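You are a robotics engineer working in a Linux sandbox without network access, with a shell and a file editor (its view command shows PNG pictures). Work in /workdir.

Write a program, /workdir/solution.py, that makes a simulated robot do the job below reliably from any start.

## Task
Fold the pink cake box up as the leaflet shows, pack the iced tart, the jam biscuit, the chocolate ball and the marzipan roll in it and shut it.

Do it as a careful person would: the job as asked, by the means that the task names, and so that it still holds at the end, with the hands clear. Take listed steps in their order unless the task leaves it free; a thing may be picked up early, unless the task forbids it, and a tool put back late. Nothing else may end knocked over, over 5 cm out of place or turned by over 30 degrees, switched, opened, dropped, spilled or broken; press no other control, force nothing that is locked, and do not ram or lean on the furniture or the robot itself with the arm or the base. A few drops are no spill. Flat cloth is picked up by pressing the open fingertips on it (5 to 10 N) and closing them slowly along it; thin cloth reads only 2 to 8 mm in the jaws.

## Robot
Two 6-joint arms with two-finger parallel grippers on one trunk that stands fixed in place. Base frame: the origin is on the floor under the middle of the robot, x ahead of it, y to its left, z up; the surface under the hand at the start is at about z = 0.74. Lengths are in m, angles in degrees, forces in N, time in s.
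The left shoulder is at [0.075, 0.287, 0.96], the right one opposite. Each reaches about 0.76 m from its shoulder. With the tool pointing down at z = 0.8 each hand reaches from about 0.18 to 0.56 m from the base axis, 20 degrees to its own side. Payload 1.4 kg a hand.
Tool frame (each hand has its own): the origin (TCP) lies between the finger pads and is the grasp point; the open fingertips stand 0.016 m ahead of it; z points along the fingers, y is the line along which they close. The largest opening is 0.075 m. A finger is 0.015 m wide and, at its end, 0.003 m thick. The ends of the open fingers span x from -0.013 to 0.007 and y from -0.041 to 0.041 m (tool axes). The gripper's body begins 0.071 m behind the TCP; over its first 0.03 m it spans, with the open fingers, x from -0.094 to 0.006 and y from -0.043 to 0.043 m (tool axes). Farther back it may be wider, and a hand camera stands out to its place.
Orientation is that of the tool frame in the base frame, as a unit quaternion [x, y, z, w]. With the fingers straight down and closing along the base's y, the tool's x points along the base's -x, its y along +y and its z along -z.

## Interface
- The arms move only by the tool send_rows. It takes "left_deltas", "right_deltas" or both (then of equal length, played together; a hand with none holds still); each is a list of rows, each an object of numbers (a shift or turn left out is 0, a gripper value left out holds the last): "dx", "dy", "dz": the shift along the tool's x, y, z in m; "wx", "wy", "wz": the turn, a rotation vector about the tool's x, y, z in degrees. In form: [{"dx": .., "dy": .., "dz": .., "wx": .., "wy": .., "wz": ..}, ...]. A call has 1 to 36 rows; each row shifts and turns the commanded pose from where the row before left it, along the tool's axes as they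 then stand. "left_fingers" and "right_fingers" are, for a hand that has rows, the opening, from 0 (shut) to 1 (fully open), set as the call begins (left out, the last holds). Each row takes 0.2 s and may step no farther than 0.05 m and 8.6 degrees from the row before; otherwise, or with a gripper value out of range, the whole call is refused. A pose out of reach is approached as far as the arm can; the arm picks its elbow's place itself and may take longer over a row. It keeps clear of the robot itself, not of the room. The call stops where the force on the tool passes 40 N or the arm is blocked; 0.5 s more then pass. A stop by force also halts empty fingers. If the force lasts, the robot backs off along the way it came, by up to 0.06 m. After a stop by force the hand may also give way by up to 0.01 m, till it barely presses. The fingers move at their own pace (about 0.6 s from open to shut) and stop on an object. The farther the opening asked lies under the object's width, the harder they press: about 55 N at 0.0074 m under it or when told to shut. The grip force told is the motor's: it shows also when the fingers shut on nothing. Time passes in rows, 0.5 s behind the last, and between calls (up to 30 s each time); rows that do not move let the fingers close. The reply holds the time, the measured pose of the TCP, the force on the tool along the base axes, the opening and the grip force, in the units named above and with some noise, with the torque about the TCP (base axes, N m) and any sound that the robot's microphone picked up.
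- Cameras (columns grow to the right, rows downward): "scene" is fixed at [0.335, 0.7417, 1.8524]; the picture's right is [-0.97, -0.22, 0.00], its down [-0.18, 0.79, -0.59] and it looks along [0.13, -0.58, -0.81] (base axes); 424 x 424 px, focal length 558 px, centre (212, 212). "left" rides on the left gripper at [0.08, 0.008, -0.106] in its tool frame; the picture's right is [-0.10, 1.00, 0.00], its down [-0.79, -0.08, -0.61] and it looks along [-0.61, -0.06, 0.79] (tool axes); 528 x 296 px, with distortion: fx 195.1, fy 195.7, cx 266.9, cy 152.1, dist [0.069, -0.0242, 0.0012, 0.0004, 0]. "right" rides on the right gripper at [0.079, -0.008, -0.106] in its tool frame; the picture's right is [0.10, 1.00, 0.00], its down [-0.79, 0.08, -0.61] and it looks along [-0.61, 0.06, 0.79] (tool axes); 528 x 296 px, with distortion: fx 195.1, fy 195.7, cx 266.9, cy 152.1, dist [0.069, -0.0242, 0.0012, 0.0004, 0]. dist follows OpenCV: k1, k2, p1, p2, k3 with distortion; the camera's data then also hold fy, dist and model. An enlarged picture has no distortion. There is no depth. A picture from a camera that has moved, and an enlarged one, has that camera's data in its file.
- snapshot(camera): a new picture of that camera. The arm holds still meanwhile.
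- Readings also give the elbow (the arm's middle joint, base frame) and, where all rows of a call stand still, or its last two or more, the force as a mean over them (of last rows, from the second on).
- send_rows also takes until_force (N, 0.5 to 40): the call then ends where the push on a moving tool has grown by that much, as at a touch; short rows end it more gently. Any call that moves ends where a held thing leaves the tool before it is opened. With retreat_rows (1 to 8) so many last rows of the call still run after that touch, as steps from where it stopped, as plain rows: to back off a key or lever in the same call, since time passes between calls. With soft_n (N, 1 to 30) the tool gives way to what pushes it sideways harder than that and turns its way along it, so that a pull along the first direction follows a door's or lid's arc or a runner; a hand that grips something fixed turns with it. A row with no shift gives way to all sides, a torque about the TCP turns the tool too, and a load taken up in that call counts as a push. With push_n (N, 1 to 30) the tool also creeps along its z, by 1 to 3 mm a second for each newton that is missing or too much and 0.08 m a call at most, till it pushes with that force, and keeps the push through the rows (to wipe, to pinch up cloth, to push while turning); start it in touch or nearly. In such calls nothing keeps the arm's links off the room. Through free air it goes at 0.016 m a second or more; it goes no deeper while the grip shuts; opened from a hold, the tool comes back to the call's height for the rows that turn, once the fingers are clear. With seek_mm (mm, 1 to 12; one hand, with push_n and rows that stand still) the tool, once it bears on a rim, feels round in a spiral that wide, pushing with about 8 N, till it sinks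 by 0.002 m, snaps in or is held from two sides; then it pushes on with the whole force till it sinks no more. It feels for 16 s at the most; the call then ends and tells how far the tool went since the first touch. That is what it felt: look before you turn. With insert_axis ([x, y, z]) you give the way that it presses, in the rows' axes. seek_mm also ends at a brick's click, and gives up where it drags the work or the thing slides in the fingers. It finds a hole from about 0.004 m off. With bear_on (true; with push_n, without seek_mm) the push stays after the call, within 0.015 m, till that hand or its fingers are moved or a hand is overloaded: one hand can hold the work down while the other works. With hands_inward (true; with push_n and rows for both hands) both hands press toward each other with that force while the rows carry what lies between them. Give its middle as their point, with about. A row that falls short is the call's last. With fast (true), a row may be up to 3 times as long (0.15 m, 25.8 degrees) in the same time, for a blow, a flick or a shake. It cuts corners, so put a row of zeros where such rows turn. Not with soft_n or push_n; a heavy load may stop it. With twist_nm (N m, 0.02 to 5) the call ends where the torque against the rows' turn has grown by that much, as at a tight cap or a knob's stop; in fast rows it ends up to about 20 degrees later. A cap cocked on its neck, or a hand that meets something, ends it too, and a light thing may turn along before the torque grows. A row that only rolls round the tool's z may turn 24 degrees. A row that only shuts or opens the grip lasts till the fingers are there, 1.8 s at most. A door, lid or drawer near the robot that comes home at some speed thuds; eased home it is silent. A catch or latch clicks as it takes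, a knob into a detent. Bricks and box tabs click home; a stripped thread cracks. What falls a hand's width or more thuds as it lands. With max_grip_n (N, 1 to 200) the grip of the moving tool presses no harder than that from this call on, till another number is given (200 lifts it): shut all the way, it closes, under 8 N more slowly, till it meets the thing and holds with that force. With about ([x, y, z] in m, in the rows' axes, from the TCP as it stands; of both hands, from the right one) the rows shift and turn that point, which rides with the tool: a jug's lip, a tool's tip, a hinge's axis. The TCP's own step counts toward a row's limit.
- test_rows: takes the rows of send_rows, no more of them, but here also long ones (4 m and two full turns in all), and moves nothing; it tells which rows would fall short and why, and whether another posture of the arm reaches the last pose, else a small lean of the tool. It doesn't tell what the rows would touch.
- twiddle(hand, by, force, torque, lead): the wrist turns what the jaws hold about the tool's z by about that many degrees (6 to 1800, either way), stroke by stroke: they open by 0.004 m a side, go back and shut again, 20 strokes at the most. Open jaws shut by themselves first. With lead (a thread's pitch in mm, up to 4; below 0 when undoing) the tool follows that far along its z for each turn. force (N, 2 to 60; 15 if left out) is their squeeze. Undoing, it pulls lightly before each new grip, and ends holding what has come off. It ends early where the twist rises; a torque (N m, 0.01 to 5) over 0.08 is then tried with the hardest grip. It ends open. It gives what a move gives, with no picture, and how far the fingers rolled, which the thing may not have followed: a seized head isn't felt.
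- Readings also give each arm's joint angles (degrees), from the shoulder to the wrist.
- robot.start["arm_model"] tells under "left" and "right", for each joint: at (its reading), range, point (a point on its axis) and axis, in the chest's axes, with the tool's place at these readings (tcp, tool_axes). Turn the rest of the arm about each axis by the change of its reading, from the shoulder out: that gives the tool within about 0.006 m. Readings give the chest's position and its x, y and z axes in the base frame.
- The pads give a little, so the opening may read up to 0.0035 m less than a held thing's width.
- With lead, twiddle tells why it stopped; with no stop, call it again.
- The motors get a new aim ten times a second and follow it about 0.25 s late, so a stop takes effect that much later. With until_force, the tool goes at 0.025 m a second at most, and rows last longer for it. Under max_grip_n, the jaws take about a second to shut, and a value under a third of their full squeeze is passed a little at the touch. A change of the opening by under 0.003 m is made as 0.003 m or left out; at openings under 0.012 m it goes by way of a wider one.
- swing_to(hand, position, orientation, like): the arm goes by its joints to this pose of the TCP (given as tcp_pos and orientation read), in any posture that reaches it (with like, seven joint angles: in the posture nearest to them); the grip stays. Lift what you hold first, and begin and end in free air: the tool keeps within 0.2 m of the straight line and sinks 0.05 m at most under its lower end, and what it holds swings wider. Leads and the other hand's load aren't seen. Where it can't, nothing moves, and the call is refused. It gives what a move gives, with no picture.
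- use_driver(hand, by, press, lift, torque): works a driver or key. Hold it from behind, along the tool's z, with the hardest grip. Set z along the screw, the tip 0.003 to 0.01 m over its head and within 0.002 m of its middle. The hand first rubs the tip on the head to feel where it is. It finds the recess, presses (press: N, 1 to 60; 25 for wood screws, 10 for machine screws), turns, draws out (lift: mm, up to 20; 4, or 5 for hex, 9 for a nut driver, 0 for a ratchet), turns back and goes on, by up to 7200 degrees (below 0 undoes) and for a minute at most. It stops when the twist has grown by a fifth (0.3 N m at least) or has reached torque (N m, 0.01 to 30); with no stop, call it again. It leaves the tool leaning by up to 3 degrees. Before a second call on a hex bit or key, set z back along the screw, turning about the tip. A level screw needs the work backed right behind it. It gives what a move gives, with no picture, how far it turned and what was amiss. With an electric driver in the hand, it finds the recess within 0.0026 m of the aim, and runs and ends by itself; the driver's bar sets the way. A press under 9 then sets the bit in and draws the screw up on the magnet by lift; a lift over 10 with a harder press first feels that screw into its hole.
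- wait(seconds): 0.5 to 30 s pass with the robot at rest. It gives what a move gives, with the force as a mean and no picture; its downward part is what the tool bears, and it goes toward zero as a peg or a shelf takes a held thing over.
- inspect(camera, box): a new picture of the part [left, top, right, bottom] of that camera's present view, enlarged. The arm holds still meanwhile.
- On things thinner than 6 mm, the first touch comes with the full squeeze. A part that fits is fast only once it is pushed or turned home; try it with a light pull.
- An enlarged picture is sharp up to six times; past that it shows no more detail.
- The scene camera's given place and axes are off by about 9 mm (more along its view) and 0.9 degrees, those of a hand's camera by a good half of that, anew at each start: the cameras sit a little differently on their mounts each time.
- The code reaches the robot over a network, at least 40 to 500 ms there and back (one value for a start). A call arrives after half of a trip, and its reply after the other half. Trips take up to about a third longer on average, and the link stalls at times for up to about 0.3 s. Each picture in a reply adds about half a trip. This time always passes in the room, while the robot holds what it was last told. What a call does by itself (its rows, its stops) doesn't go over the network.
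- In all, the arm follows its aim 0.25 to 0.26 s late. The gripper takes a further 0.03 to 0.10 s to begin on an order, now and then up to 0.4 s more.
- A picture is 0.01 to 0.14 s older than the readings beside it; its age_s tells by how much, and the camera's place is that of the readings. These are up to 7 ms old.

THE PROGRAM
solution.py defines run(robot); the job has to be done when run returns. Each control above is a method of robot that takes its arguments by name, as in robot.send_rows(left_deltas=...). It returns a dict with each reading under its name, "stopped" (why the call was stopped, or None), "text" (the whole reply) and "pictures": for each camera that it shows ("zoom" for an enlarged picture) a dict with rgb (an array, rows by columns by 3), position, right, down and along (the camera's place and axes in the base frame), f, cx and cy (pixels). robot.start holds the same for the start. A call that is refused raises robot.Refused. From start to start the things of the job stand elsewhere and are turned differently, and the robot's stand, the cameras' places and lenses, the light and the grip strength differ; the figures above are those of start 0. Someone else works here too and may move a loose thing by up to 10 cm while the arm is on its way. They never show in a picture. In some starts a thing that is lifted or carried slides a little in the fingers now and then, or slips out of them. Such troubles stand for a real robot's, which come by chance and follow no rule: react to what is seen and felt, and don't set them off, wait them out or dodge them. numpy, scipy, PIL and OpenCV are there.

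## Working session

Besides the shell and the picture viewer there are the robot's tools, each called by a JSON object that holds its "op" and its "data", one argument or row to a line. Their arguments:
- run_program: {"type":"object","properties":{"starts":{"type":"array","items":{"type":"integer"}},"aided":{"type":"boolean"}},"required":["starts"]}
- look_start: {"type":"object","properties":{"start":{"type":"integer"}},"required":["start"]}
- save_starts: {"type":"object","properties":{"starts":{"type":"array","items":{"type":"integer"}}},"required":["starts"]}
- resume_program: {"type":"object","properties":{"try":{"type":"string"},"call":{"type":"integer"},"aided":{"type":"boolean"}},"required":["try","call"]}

Start 0 reads:
t: 0.0
left_tcp_pos: [0.2566, 0.0928, 1.0136]
left_orientation: [0.002, 1.0, 0.0, 0.001]
left_ft_force: [0.7, 0.2, -0.4]
left_wrist_torque: [0.02, 0.02, -0.02]
left_width: 0.0749
left_gripper_force: 0.0
left_joint angles: [40.7, 10.3, 0.0, 85.6, 84.0, 90.1, 40.6]
left_elbow: [0.111, 0.2559, 1.2201]
right_tcp_pos: [0.3151, -0.238, 0.9528]
right_orientation: [0.002, 1.0, -0.001, -0.001]
right_ft_force: [0.0, 1.4, 0.2]
right_wrist_torque: [-0.03, 0.01, 0.02]
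right_width: 0.0749
right_gripper_force: 0.1
right_joint angles: [11.7, 7.7, 0.0, 102.5, 69.9, 90.1, 11.9]
right_elbow: [0.1142, -0.289, 1.2219]
chest position: [-0.0, -0.0001, 0.9601]
chest axes: [[1.0, -0.0004, 0.0], [0.0004, 1.0, 0.0], [0.0, 0.0, 1.0]]
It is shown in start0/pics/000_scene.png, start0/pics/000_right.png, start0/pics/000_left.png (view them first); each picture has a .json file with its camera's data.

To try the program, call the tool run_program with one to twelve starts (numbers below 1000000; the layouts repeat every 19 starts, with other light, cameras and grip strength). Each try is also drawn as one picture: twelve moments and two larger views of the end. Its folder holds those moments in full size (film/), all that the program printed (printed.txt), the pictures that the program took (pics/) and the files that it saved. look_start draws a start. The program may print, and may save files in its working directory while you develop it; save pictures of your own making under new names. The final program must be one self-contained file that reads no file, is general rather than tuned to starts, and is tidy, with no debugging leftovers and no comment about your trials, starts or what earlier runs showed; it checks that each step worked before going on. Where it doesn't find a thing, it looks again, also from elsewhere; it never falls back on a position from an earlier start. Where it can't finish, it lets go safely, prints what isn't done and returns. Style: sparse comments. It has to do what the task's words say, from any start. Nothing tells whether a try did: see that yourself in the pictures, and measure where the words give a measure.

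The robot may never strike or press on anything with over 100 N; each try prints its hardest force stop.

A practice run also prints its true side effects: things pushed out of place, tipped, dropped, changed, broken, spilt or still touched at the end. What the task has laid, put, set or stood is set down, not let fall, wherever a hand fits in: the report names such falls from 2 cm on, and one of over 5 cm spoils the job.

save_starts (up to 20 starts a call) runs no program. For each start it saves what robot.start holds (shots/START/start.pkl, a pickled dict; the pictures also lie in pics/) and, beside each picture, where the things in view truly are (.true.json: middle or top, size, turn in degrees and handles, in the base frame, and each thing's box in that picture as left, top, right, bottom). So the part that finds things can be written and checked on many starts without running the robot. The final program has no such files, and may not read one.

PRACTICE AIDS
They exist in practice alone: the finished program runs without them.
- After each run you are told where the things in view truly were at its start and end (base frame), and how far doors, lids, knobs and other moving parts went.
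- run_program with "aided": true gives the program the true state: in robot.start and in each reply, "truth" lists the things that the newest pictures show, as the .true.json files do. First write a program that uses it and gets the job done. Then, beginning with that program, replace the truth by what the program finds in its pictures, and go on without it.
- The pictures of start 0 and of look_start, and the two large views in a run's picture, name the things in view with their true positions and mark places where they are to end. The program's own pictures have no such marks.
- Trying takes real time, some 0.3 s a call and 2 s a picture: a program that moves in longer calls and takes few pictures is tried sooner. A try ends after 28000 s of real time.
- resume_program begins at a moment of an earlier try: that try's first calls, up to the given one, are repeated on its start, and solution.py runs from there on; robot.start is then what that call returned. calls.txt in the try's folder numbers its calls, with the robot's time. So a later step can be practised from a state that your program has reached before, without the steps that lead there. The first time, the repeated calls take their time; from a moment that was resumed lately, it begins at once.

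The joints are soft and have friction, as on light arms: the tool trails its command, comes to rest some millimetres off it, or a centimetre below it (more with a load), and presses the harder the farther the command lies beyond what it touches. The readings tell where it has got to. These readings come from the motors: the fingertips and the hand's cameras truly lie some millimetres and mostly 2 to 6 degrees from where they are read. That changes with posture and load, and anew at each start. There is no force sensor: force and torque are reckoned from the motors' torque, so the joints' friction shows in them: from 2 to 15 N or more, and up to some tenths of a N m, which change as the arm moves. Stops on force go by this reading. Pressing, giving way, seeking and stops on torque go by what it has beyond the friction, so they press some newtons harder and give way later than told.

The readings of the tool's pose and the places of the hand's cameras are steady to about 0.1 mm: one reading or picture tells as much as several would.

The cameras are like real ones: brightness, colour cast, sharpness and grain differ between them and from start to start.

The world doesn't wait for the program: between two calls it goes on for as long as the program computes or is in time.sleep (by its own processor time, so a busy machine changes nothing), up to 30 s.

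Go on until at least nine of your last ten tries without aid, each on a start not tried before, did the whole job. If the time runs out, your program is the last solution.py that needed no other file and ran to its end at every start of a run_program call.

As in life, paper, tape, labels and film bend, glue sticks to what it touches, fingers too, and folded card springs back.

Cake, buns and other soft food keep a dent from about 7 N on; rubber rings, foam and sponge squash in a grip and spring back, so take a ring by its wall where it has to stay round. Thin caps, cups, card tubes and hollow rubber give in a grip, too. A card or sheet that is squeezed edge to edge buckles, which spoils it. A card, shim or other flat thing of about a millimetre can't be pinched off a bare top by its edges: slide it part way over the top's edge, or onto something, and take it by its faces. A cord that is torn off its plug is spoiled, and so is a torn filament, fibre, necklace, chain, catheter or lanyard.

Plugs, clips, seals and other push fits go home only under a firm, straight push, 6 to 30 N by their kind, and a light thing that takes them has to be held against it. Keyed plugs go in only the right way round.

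```bash
cd /workdir; ls -laR . | head -50; cat start0/pics/*.json; nproc; python3 -V; pip list 2>/dev/null
```

```text
.:
total 16
drwxr-xr-x  4 agent agent 4096 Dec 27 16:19 .
drwxr-xr-x 22 root  root  4096 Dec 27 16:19 ..
drwxr-xr-x  2 agent agent 4096 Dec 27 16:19 pics
drwxr-xr-x  3 agent agent 4096 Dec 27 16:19 start0

./pics:
total 8
drwxr-xr-x 2 agent agent 4096 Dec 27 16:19 .
drwxr-xr-x 4 agent agent 4096 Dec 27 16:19 ..

./start0:
total 12
drwxr-xr-x 3 agent agent 4096 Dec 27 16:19 .
drwxr-xr-x 4 agent agent 4096 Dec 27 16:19 ..
drwxr-xr-x 2 agent agent 4096 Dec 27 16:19 pics

./start0/pics:
total 824
drwxr-xr-x 2 agent agent   4096 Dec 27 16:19 .
drwxr-xr-x 3 agent agent   4096 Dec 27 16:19 ..
-rw-r--r-- 1 agent agent    276 Jan  1  1970 000_left.json
-rw-r--r-- 1 agent agent 242289 Jan  1  1970 000_left.png
-rw-r--r-- 1 agent agent    273 Jan  1  1970 000_right.json
-rw-r--r-- 1 agent agent 247514 Jan  1  1970 000_right.png
-rw-r--r-- 1 agent agent    198 Jan  1  1970 000_scene.json
-rw-r--r-- 1 agent agent 325893 Jan  1  1970 000_scene.png
{"position": [0.1772, 0.1012, 1.1199], "right": [0.1005, 0.995, -0.0014], "down": [0.7849, -0.0783, 0.6147], "along": [0.6115, -0.0629, -0.7888], "f": 195.1, "cx": 266.9, "cy": 152.1, "fy": 195.7, "dist": [0.069, -0.0242, 0.0012, 0.0004, 0], "model": "radial", "age_s": 0.073}{"position": [0.236, -0.2461, 1.0599], "right": [-0.0943, 0.9956, -0.003], "down": [0.7874, 0.0765, 0.6117], "along": [0.6092, 0.0553, -0.7911], "f": 195.1, "cx": 266.9, "cy": 152.1, "fy": 195.7, "dist": [0.069, -0.0242, 0.0012, 0.0004, 0], "model": "radial", "age_s": 0.1}{"position": [0.335, 0.7417, 1.8524], "right": [-0.9748, -0.2232, 0.0], "down": [-0.1801, 0.7866, -0.5906], "along": [0.1318, -0.5757, -0.8069], "f": 557.5, "cx": 212.0, "cy": 212.0, "age_s":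 0.071}2
Python 3.13.15
```

View /workdir/start0/pics/000_scene.png

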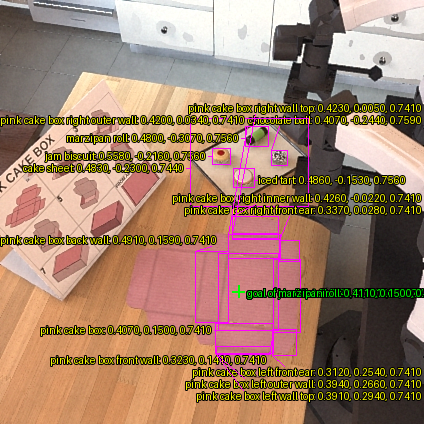

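View /workdir/start0/pics/000_right.png

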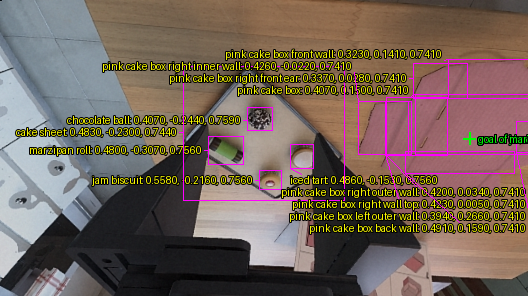

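View /workdir/start0/pics/000_left.png

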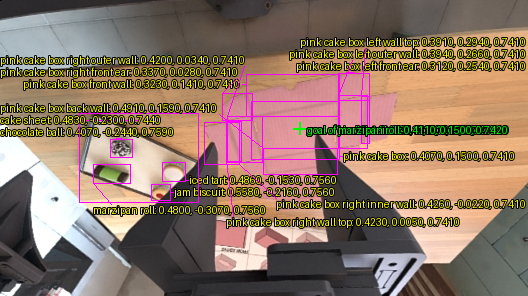

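{"op": "save_starts", "data": {
  "starts": [0,1,2,3,4,5,6,7,8,9,10,11,12,13,14,15,16,17,18]
}}

```text
shots/0: start.pkl, pics/000_scene.true.json, pics/000_right.true.json, pics/000_left.true.json
shots/1: start.pkl, pics/000_scene.true.json, pics/000_right.true.json, pics/000_left.true.json
shots/2: start.pkl, pics/000_scene.true.json, pics/000_right.true.json, pics/000_left.true.json
shots/3: start.pkl, pics/000_scene.true.json, pics/000_right.true.json, pics/000_left.true.json
shots/4: start.pkl, pics/000_scene.true.json, pics/000_right.true.json, pics/000_left.true.json
shots/5: start.pkl, pics/000_scene.true.json, pics/000_right.true.json, pics/000_left.true.json
shots/6: start.pkl, pics/000_scene.true.json, pics/000_right.true.json, pics/000_left.true.json
shots/7: start.pkl, pics/000_scene.true.json, pics/000_right.true.json, pics/000_left.true.json
shots/8: start.pkl, pics/000_scene.true.json, pics/000_right.true.json, pics/000_left.true.json
shots/9: start.pkl, pics/000_scene.true.json, pics/000_right.true.json, pics/000_left.true.json
shots/10: start.pkl, pics/000_scene.true.json, pics/000_right.true.json, pics/000_left.true.json
shots/11: start.pkl, pics/000_scene.true.json, pics/000_right.true.json, pics/000_left.true.json
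shots/12: start.pkl, pics/000_scene.true.json, pics/000_right.true.json, pics/000_left.true.json
shots/13: start.pkl, pics/000_scene.true.json, pics/000_right.true.json, pics/000_left.true.json
shots/14: start.pkl, pics/000_scene.true.json, pics/000_right.true.json, pics/000_left.true.json
shots/15: start.pkl, pics/000_scene.true.json, pics/000_right.true.json, pics/000_left.true.json
shots/16: start.pkl, pics/000_scene.true.json, pics/000_right.true.json, pics/000_left.true.json
shots/17: start.pkl, pics/000_scene.true.json, pics/000_right.true.json, pics/000_left.true.json
shots/18: start.pkl, pics/000_scene.true.json, pics/000_right.true.json, pics/000_left.true.json
```

```bash
cd /workdir; cat > solution.py <<'EOF'
import numpy as np, pickle
def run(robot):
    print({k:v for k,v in robot.start.items() if k!='pictures'})
    for box in ([0,90,180,310],[0,130,110,240],[60,100,170,210],[0,200,110,310],[60,170,170,280],[110,200,330,420],[180,100,320,240]):
        r=robot.inspect(camera='scene',box=box)
        print(r['text'])
        print({k:(v if k!='rgb' else v.shape) for k,v in r['pictures']['zoom'].items()})
EOF
```

```text
(no output)
```

{"op": "run_program", "data": {
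  "starts": [0],
  "aided": true
}}

```text
start 0: the program ran to its end; ended at 2 s after 7 calls; force stops 0; side effects: none; picture: runs/002_start0/film.png
truly, at the start (base frame, m): pink cake box middle [0.407, 0.15, 0.741], turned -84.0 degrees; iced tart middle [0.486, -0.153, 0.756], turned -41.0 degrees; pink cake box inside top [0.411, 0.15, 0.742], turned -84.0 degrees; jam biscuit middle [0.558, -0.216, 0.756], turned -41.0 degrees; chocolate ball middle [0.407, -0.244, 0.759], turned -41.0 degrees; marzipan roll middle [0.48, -0.307, 0.756], turned -35.0 degrees; cake sheet middle [0.483, -0.23, 0.744], turned -41.0 degrees; pink cake box front wall middle [0.323, 0.141, 0.741], turned to 0.0 degrees (shut 90.0, open 0.0); pink cake box right front ear middle [0.337, 0.028, 0.741], turned to -0.0 degrees (shut 90.0, open 0.0); pink cake box left front ear middle [0.312, 0.254, 0.741], turned to -0.0 degrees (shut 90.0, open 0.0); pink cake box right inner wall middle [0.426, -0.022, 0.741], turned to 0.0 degrees (shut 90.0, open 0.0); pink cake box right outer wall middle [0.42, 0.034, 0.741], turned to -0.0 degrees (shut 90.0, open 0.0); pink cake box right wall top middle [0.423, 0.005, 0.741], turned to 0.0 degrees (shut 90.0, open 0.0); pink cake box left outer wall middle [0.394, 0.266, 0.741], turned to -0.0 degrees (shut 90.0, open 0.0); pink cake box left wall top middle [0.391, 0.294, 0.741], turned to 0.0 degrees (shut 90.0, open 0.0); pink cake box back wall middle [0.491, 0.159, 0.741], turned to -0.0 degrees (shut 90.0, open 0.0)
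truly, at the end (base frame, m): pink cake box middle [0.407, 0.15, 0.741], turned -84.0 degrees; iced tart middle [0.486, -0.153, 0.756], turned -41.0 degrees; pink cake box inside top [0.411, 0.15, 0.742], turned -84.0 degrees; jam biscuit middle [0.558, -0.216, 0.756], turned -41.0 degrees; chocolate ball middle [0.407, -0.244, 0.759], turned -41.0 degrees; marzipan roll middle [0.48, -0.307, 0.756], turned -35.0 degrees; cake sheet middle [0.483, -0.23, 0.744], turned -41.0 degrees; pink cake box front wall middle [0.323, 0.141, 0.741], turned to 0.0 degrees (shut 90.0, open 0.0); pink cake box right front ear middle [0.337, 0.028, 0.741], turned to -0.0 degrees (shut 90.0, open 0.0); pink cake box left front ear middle [0.312, 0.254, 0.741], turned to -0.0 degrees (shut 90.0, open 0.0); pink cake box right inner wall middle [0.426, -0.022, 0.741], turned to 0.0 degrees (shut 90.0, open 0.0); pink cake box right outer wall middle [0.42, 0.034, 0.741], turned to -0.0 degrees (shut 90.0, open 0.0); pink cake box right wall top middle [0.423, 0.005, 0.741], turned to 0.0 degrees (shut 90.0, open 0.0); pink cake box left outer wall middle [0.394, 0.266, 0.741], turned to -0.0 degrees (shut 90.0, open 0.0); pink cake box left wall top middle [0.391, 0.294, 0.741], turned to 0.0 degrees (shut 90.0, open 0.0); pink cake box back wall middle [0.491, 0.159, 0.741], turned to -0.0 degrees (shut 90.0, open 0.0)
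truly, parts that move: pink cake box front wall turns from 90 (shut) to 0 (open) degrees: 0 at the start, 0 to 0 on the way, 0 at the end; pink cake box right front ear turns from 90 (shut) to 0 (open) degrees: -0 at the start, -0 to -0 on the way, -0 at the end; pink cake box left front ear turns from 90 (shut) to 0 (open) degrees: -0 at the start, -0 to -0 on the way, -0 at the end; pink cake box right inner wall turns from 90 (shut) to 0 (open) degrees: 0 at the start, 0 to 0 on the way, 0 at the end; pink cake box right outer wall turns from 90 (shut) to 0 (open) degrees: -0 at the start, -0 to -0 on the way, -0 at the end; pink cake box right wall top turns from 90 (shut) to 0 (open) degrees: 0 at the start, 0 to 0 on the way, 0 at the end; pink cake box left outer wall turns from 90 (shut) to 0 (open) degrees: -0 at the start, -0 to -0 on the way, -0 at the end; pink cake box left wall top turns from 90 (shut) to 0 (open) degrees: 0 at the start, 0 to 0 on the way, 0 at the end
[0.3594, -0.238, 0.1238]], 'axis': [[0.0, 0.0, 1.0], [-0.2028, 0.9792, 0.0], [0.0, 0.0, 0.0], [-0.2028, 0.9792, 0.0], [-0.2028, 0.9792, 0.0], [-0.9792, -0.2028, 0.0021], [-0.0019, -0.0014, -1.0]], 'slides': [False, False, False, False, False, False, False], 'tcp': [0.3152, -0.2381, -0.0071], 'tool_axes': [[-1.0, 0.0029, 0.0019], [0.0029, 1.0, -0.0014], [-0.0019, -0.0014, -1.0]]}}}
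1.93 times; it has an f, cx and cy of its own
{'position': array([0.335 , 0.7417, 1.8524]), 'right': array([-0.9748, -0.2232,  0.    ]), 'down': array([-0.1801,  0.7866, -0.5906]), 'along': array([ 0.1318, -0.5757, -0.8069]), 'f': 1074.5, 'cx': 408.6, 'cy': 235.1, 'age_s': 0.071, 'rgb': (424, 424, 3)}
3.85 times; it has an f, cx and cy of its own
{'position': array([0.335 , 0.7417, 1.8524]), 'right': array([-0.9748, -0.2232,  0.    ]), 'down': array([-0.1801,  0.7866, -0.5906]), 'along': array([ 0.1318, -0.5757, -0.8069]), 'f': 2149.0, 'cx': 817.2, 'cy': 316.1, 'age_s': 0.077, 'rgb': (424, 424, 3)}
3.85 times; it has an f, cx and cy of its own
{'position': array([0.335 , 0.7417, 1.8524]), 'right': array([-0.9748, -0.2232,  0.    ]), 'down': array([-0.1801,  0.7866, -0.5906]), 'along': array([ 0.1318, -0.5757, -0.8069]), 'f': 2149.0, 'cx': 585.9, 'cy': 431.7, 'age_s': 0.084, 'rgb': (424, 424, 3)}
3.85 times; it has an f, cx and cy of its own
{'position': array([0.335 , 0.7417, 1.8524]), 'right': array([-0.9748, -0.2232,  0.    ]), 'down': array([-0.1801,  0.7866, -0.5906]), 'along': array([ 0.1318, -0.5757, -0.8069]), 'f': 2149.0, 'cx': 817.2, 'cy': 46.3, 'age_s': 0.09, 'rgb': (424, 424, 3)}
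3.85 times; it has an f, cx and cy of its own
{'position': array([0.335 , 0.7417, 1.8524]), 'right': array([-0.9748, -0.2232,  0.    ]), 'down': array([-0.1801,  0.7866, -0.5906]), 'along': array([ 0.1318, -0.5757, -0.8069]), 'f': 2149.0, 'cx': 585.9, 'cy': 161.9, 'age_s': 0.074, 'rgb': (424, 424, 3)}
1.93 times; it has an f, cx and cy of its own
{'position': array([0.335 , 0.7417, 1.8524]), 'right': array([-0.9748, -0.2232,  0.    ]), 'down': array([-0.1801,  0.7866, -0.5906]), 'along': array([ 0.1318, -0.5757, -0.8069]), 'f': 1074.5, 'cx': 196.6, 'cy': 23.1, 'age_s': 0.08, 'rgb': (424, 424, 3)}
3.03 times; it has an f, cx and cy of its own
{'position': array([0.335 , 0.7417, 1.8524]), 'right': array([-0.9748, -0.2232,  0.    ]), 'down': array([-0.1801,  0.7866, -0.5906]), 'along': array([ 0.1318, -0.5757, -0.8069]), 'f': 1688.5, 'cx': 96.9, 'cy': 339.2, 'age_s': 0.097, 'rgb': (424, 424, 3)}
```

```bash
cd /workdir; ls -R runs | head -60; cat runs/002_start0/printed.txt | cut -c1-6000 | head -3; cat shots/0/pics/000_scene.true.json; cat runs/002_start0/calls.txt
```

```text
runs:
002_start0

runs/002_start0:
calls.txt
film
film.png
pics
printed.txt
solution.py

runs/002_start0/film:
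00_0s.png
01_0s.png
02_0s.png
03_0s.png
04_0s.png
05_0s.png
06_2s.png
07_2s.png
08_2s.png
09_2s.png
10_2s.png
11_2s.png

runs/002_start0/pics:
000_left.json
000_left.png
000_right.json
000_right.png
000_scene.json
000_scene.png
001_zoom.json
001_zoom.png
002_zoom.json
002_zoom.png
003_zoom.json
003_zoom.png
004_zoom.json
004_zoom.png
005_zoom.json
005_zoom.png
006_zoom.json
006_zoom.png
007_zoom.json
007_zoom.png
{'stopped': None, 'text': 't: 0.0\nleft_tcp_pos: [0.2566, 0.0928, 1.0136]\nleft_orientation: [0.002, 1.0, 0.0, 0.001]\nleft_ft_force: [0.7, 0.2, -0.4]\nleft_wrist_torque: [0.02, 0.02, -0.02]\nleft_width: 0.0749\nleft_gripper_force: 0.0\nleft_joint angles: [40.7, 10.3, 0.0, 85.6, 84.0, 90.1, 40.6]\nleft_elbow: [0.111, 0.2559, 1.2201]\nright_tcp_pos: [0.3151, -0.238, 0.9528]\nright_orientation: [0.002, 1.0, -0.001, -0.001]\nright_ft_force: [0.0, 1.4, 0.2]\nright_wrist_torque: [-0.03, 0.01, 0.02]\nright_width: 0.0749\nright_gripper_force: 0.1\nright_joint angles: [11.7, 7.7, 0.0, 102.5, 69.9, 90.1, 11.9]\nright_elbow: [0.1142, -0.289, 1.2219]\nchest position: [-0.0, -0.0001, 0.9601]\nchest axes: [[1.0, -0.0004, 0.0], [0.0004, 1.0, 0.0], [0.0, 0.0, 1.0]]', 't': 0.0, 'left_tcp_pos': [0.2566, 0.0928, 1.0136], 'left_orientation': [0.002, 1.0, 0.0, 0.001], 'left_ft_force': [0.7, 0.2, -0.4], 'left_wrist_torque': [0.02, 0.02, -0.02], 'left_width': 0.0749, 'left_gripper_force': 0.0, 'left_joint angles': [40.7, 10.3, 0.0, 85.6, 84.0, 90.1, 40.6], 'left_elbow': [0.111, 0.2559, 1.2201], 'right_tcp_pos': [0.3151, -0.238, 0.9528], 'right_orientation': [0.002, 1.0, -0.001, -0.001], 'right_ft_force': [0.0, 1.4, 0.2], 'right_wrist_torque': [-0.03, 0.01, 0.02], 'right_width': 0.0749, 'right_gripper_force': 0.1, 'right_joint angles': [11.7, 7.7, 0.0, 102.5, 69.9, 90.1, 11.9], 'right_elbow':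 [0.1142, -0.289, 1.2219], 'chest position': [-0.0, -0.0001, 0.9601], 'chest axes': [[1.0, -0.0004, 0.0], [0.0004, 1.0, 0.0], [0.0, 0.0, 1.0]], 'truth': [{'name': 'pink cake box', 'centre': [0.407, 0.15, 0.741], 'size': [0.181, 0.117, 0.002], 'yaw': -84.0, 'tilt': 0, 'foot_top_z': [0.74, 0.742]}, {'name': 'iced tart', 'centre': [0.486, -0.153, 0.756], 'size': [0.054, 0.054, 0.025], 'yaw': -41.0, 'tilt': 0, 'foot_top_z': [0.744, 0.769]}, {'name': 'pink cake box inside', 'top': [0.411, 0.15, 0.742], 'size': [0.142, 0.091], 'yaw': -84.0}, {'name': 'jam biscuit', 'centre': [0.558, -0.216, 0.756], 'size': [0.048, 0.048, 0.024], 'yaw': -41.0, 'tilt': 0, 'foot_top_z': [0.744, 0.768]}, {'name': 'chocolate ball', 'centre': [0.407, -0.244, 0.759], 'size': [0.042, 0.041, 0.03], 'yaw': -41.0, 'tilt': 0, 'foot_top_z': [0.744, 0.774]}, {'name': 'marzipan roll', 'centre': [0.48, -0.307, 0.756], 'size': [0.026, 0.066, 0.025], 'yaw': -35.0, 'tilt': 0, 'foot_top_z': [0.744, 0.769]}, {'name': 'cake sheet', 'centre': [0.483, -0.23, 0.744], 'size': [0.2, 0.26, 0.008], 'yaw': -41.0, 'tilt': 0, 'foot_top_z': [0.74, 0.748]}, {'name': 'pink cake box front wall', 'centre': [0.323, 0.141, 0.741], 'moves': 'turns', 'axis': [-0.11, 0.99, 0.0], 'pivot': [0.349, 0.144, 0.741], 'now': 0.0, 'shut_open': [90.0, 0.0]}, {'name': 'pink cake box right front ear', 'centre': [0.337, 0.028, 0.741], 'handles': [[0.343, 0.007, 0.741]], 'moves': 'turns', 'axis': [-0.99, -0.11, 0.0], 'pivot': [0.332, 0.053, 0.741], 'now': -0.0, 'shut_open': [90.0, 0.0]}, {'name': 'pink cake box left front ear', 'centre': [0.312, 0.254, 0.741], 'handles': [[0.314, 0.275, 0.741]], 'moves': 'turns', 'axis': [0.99, 0.11, 0.0], 'pivot': [0.313, 0.229, 0.741], 'now': -0.0, 'shut_open': [90.0, 0.0]}, {'name': 'pink cake box right inner wall',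 'centre': [0.426, -0.022, 0.741], 'handles': [[0.428, -0.04, 0.741]], 'moves': 'turns', 'axis': [-0.99, -0.11, 0.0], 'pivot': [0.423, 0.003, 0.741], 'now': 0.0, 'shut_open': [90.0, 0.0]}, {'name': 'pink cake box right outer wall', 'centre': [0.42, 0.034, 0.741], 'moves': 'turns', 'axis': [-0.99, -0.11, 0.0], 'pivot': [0.417, 0.06, 0.741], 'now': -0.0, 'shut_open': [90.0, 0.0]}, {'name': 'pink cake box right wall top', 'centre': [0.423, 0.005, 0.741], 'moves': 'turns', 'axis': [-0.99, -0.11, 0.0], 'pivot': [0.422, 0.008, 0.741], 'now': 0.0, 'shut_open': [90.0, 0.0]}, {'name': 'pink cake box left outer wall', 'centre': [0.394, 0.266, 0.741], 'moves': 'turns', 'axis': [0.99, 0.11, 0.0], 'pivot': [0.397, 0.24, 0.741], 'now': -0.0, 'shut_open': [90.0, 0.0]}, {'name': 'pink cake box left wall top', 'centre': [0.391, 0.294, 0.741], 'moves': 'turns', 'axis': [0.99, 0.11, 0.0], 'pivot': [0.392, 0.292, 0.741], 'now': 0.0, 'shut_open': [90.0, 0.0]}, {'name': 'pink cake box back wall', 'centre': [0.491, 0.159, 0.741], 'moves': 'turns', 'axis': [0.11, -0.99, 0.0], 'pivot': [0.465, 0.156, 0.741], 'now': -0.0, 'shut_open': [90.0, 0.0]}], 'arm_model': {'left': {'at': [40.75, 10.33, 0.0, 85.6, 84.0, 90.05, 40.61], 'range': [[-148.0, 173.0], [-88.0, 118.0], [0.0, 0.0], [2.0, 175.0], [-88.0, 88.0], [2.0, 178.0], [-118.0, 118.0]], 'point': [[0.06, 0.3, -0.0409], [0.0751, 0.2869, 0.0], [0.0751, 0.2869, 0.0], [0.111, 0.256, 0.2597], [0.3003, 0.0929, 0.2941], [0.3303, 0.0671, 0.2201], [0.3005, 0.0929, 0.1848]], 'axis': [[0.0, 0.0, -1.0], [0.6527, 0.7576, 0.0], [0.0, 0.0, 0.0], [0.6527, 0.7576, 0.0], [0.6527, 0.7576, 0.0], [0.7576, -0.6527, 0.0012], [-0.0015, 0.0001, 1.0]], 'slides': [False, False, False, False, False, False, False], 'tcp': [0.2567, 0.093, 0.0537], 'tool_axes': [[-1.0, 0.0024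, -0.0015], [0.0024, 1.0, -0.0001], [0.0015, -0.0001, -1.0]]}, 'right': {'at': [11.7, 7.71, 0.0, 102.54, 69.87, 90.06, 11.86], 'range': [[-148.0, 173.0], [-88.0, 118.0], [0.0, 0.0], [2.0, 175.0], [-88.0, 88.0], [2.0, 178.0], [-118.0, 118.0]], 'point': [[0.06, -0.3, -0.0409], [0.0796, -0.2959, 0.0], [0.0796, -0.2959, 0.0], [0.1142, -0.2887, 0.2616], [0.3597, -0.2379, 0.2331], [0.3982, -0.23, 0.159], [0.3594, -0.238, 0.1238]], 'axis': [[0.0, 0.0, 1.0], [-0.2028, 0.9792, 0.0], [0.0, 0.0, 0.0], [-0.2028, 0.9792, 0.0], [-0.2028, 0.9792, 0.0], [-0.9792, -0.2028, 0.0021], [-0.0019, -0.0014, -1.0]], 'slides': [False, False, False, False, False, False, False], 'tcp': [0.3152, -0.2381, -0.0071], 'tool_axes': [[-1.0, 0.0029, 0.0019], [0.0029, 1.0, -0.0014], [-0.0019, -0.0014, -1.0]]}}}
1.93 times; it has an f, cx and cy of its own
{'position': array([0.335 , 0.7417, 1.8524]), 'right': array([-0.9748, -0.2232,  0.    ]), 'down': array([-0.1801,  0.7866, -0.5906]), 'along': array([ 0.1318, -0.5757, -0.8069]), 'f': 1074.5, 'cx': 408.6, 'cy': 235.1, 'age_s': 0.071, 'rgb': (424, 424, 3)}
{"time_s": 0.0, "things": [{"name": "pink cake box", "centre": [0.407, 0.15, 0.741], "size": [0.181, 0.117, 0.002], "yaw": -84.0, "tilt": 0, "foot_top_z": [0.74, 0.742], "box": [218, 253, 278, 330]}, {"name": "iced tart", "centre": [0.486, -0.153, 0.756], "size": [0.054, 0.054, 0.025], "yaw": -41.0, "tilt": 0, "foot_top_z": [0.744, 0.769], "box": [233, 168, 254, 187]}, {"name": "pink cake box inside", "top": [0.411, 0.15, 0.742], "size": [0.142, 0.091], "yaw": -84.0}, {"name": "jam biscuit", "centre": [0.558, -0.216, 0.756], "size": [0.048, 0.048, 0.024], "yaw": -41.0, "tilt": 0, "foot_top_z": [0.744, 0.768], "box": [212, 148, 230, 164]}, {"name": "chocolate ball", "centre": [0.407, -0.244, 0.759], "size":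 [0.042, 0.041, 0.03], "yaw": -41.0, "tilt": 0, "foot_top_z": [0.744, 0.774], "box": [271, 150, 287, 165]}, {"name": "marzipan roll", "centre": [0.48, -0.307, 0.756], "size": [0.026, 0.066, 0.025], "yaw": -35.0, "tilt": 0, "foot_top_z": [0.744, 0.769], "box": [245, 126, 268, 146]}, {"name": "cake sheet", "centre": [0.483, -0.23, 0.744], "size": [0.2, 0.26, 0.008], "yaw": -41.0, "tilt": 0, "foot_top_z": [0.74, 0.748], "box": [190, 118, 308, 206]}, {"name": "pink cake box front wall", "centre": [0.323, 0.141, 0.741], "moves": "turns", "axis": [-0.11, 0.99, 0.0], "pivot": [0.349, 0.144, 0.741], "now": 0.0, "shut_open": [90.0, 0.0], "box": [273, 259, 300, 332]}, {"name": "pink cake box right front ear", "centre": [0.337, 0.028, 0.741], "handles": [[0.343, 0.007, 0.741]], "moves": "turns", "axis": [-0.99, -0.11, 0.0], "pivot": [0.332, 0.053, 0.741], "now": -0.0, "shut_open": [90.0, 0.0], "box": [279, 240, 299, 261]}, {"name": "pink cake box left front ear", "centre": [0.312, 0.254, 0.741], "handles": [[0.314, 0.275, 0.741]], "moves": "turns", "axis": [0.99, 0.11, 0.0], "pivot": [0.313, 0.229, 0.741], "now": -0.0, "shut_open": [90.0, 0.0], "box": [272, 329, 296, 355]}, {"name": "pink cake box right inner wall", "centre": [0.426, -0.022, 0.741], "handles": [[0.428, -0.04, 0.741]], "moves": "turns", "axis": [-0.99, -0.11, 0.0], "pivot": [0.423, 0.003, 0.741], "now": 0.0, "shut_open": [90.0, 0.0], "box": [232, 216, 278, 238]}, {"name": "pink cake box right outer wall", "centre": [0.42, 0.034, 0.741], "moves": "turns", "axis": [-0.99, -0.11, 0.0], "pivot": [0.417, 0.06, 0.741], "now": -0.0, "shut_open": [90.0, 0.0], "box": [228, 234, 280, 258]}, {"name": "pink cake box right wall top", "centre": [0.423, 0.005, 0.741], "moves": "turns", "axis": [-0.99, -0.11, 0.0], "pivot": [0.422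, 0.008, 0.741], "now": 0.0, "shut_open": [90.0, 0.0], "box": [232, 233, 278, 239]}, {"name": "pink cake box left outer wall", "centre": [0.394, 0.266, 0.741], "moves": "turns", "axis": [0.99, 0.11, 0.0], "pivot": [0.397, 0.24, 0.741], "now": -0.0, "shut_open": [90.0, 0.0], "box": [215, 323, 273, 353]}, {"name": "pink cake box left wall top", "centre": [0.391, 0.294, 0.741], "moves": "turns", "axis": [0.99, 0.11, 0.0], "pivot": [0.392, 0.292, 0.741], "now": 0.0, "shut_open": [90.0, 0.0], "box": [216, 346, 270, 354]}, {"name": "pink cake box back wall", "centre": [0.491, 0.159, 0.741], "moves": "turns", "axis": [0.11, -0.99, 0.0], "pivot": [0.465, 0.156, 0.741], "now": -0.0, "shut_open": [90.0, 0.0], "box": [195, 251, 228, 322]}]}1 0.1 s inspect
2 0.3 s inspect
3 0.6 s inspect
4 0.8 s inspect
5 1.1 s inspect
6 1.3 s inspect
7 1.6 s inspect
```

View /workdir/runs/002_start0/film.png

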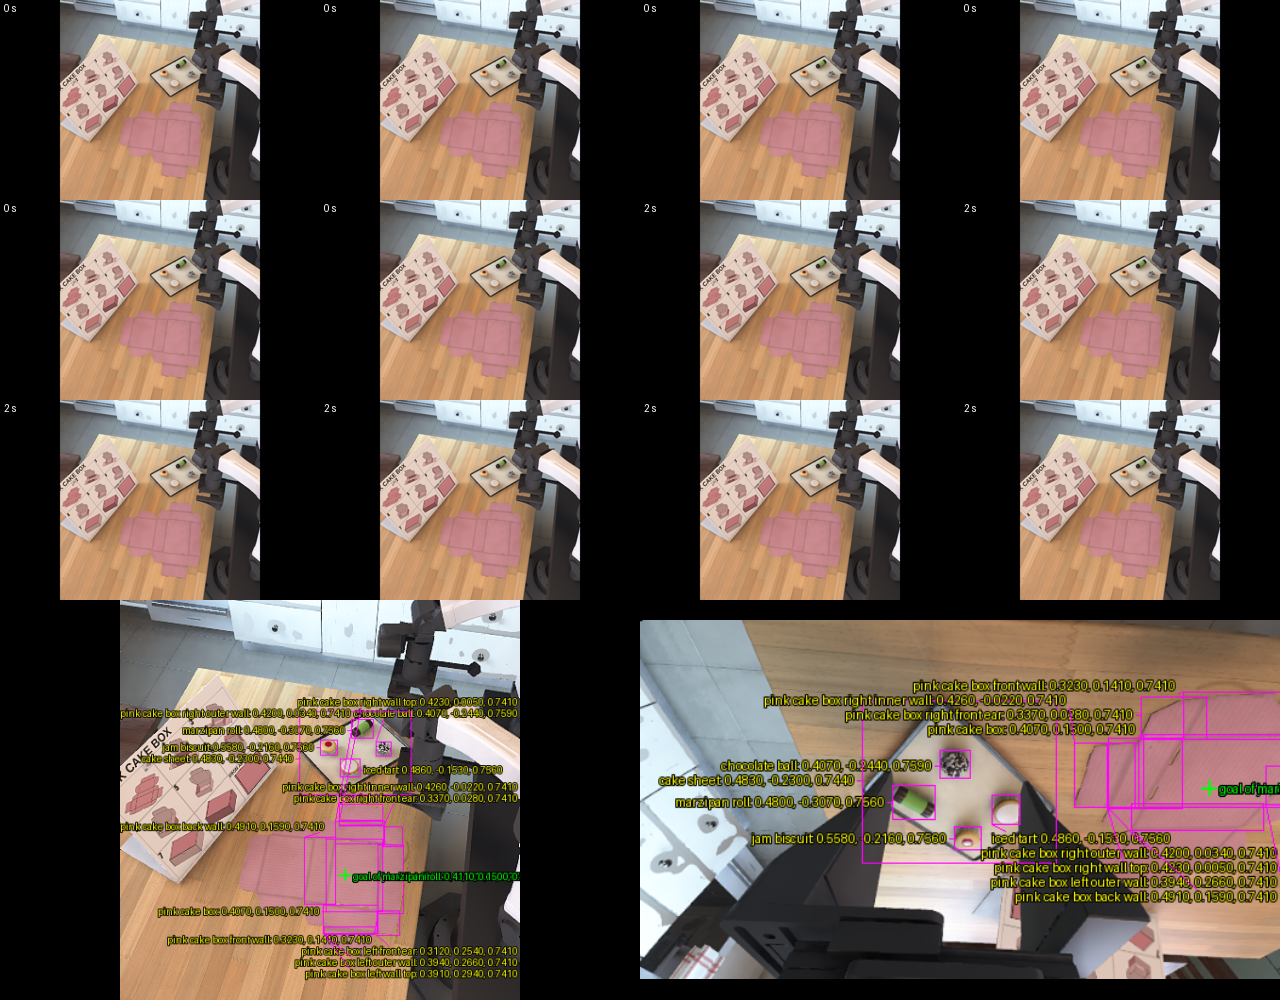

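```bash
cd /workdir; mkdir -p tmp; cat > mont.py <<'EOF'
import sys, cv2, numpy as np
def mont(files, out, cols=3, scale=1.0, label=True):
    ims=[cv2.imread(f) for f in files]
    ims=[cv2.resize(i,None,fx=scale,fy=scale,interpolation=cv2.INTER_CUBIC if scale>1 else cv2.INTER_AREA) for i in ims]
    h=max(i.shape[0] for i in ims); w=max(i.shape[1] for i in ims)
    rows=(len(ims)+cols-1)//cols
    M=np.zeros((rows*h,cols*w,3),np.uint8)
    for k,i in enumerate(ims):
        r,c=divmod(k,cols); M[r*h:r*h+i.shape[0],c*w:c*w+i.shape[1]]=i
        if label:
            t='/'.join(files[k].split('/')[-3:]).replace('pics/','').replace('.png','')
            cv2.putText(M,t[-28:],(c*w+3,r*h+12),0,0.4,(0,0,0),3); cv2.putText(M,t[-28:],(c*w+3,r*h+12),0,0.4,(0,255,255),1)
    cv2.imwrite(out,M)
if __name__=='__main__':
    mont(sys.argv[4:],sys.argv[1],int(sys.argv[2]),float(sys.argv[3]))
EOF
python3 mont.py tmp/a.png 2 1.6 runs/002_start0/pics/00{1,2,3,4}_zoom.png; python3 mont.py tmp/b.png 2 1.6 runs/002_start0/pics/00{5,6,7}_zoom.png
python3 mont.py tmp/c.png 5 0.75 shots/{0..18}/pics/000_scene.png
```

```text
(no output)
```

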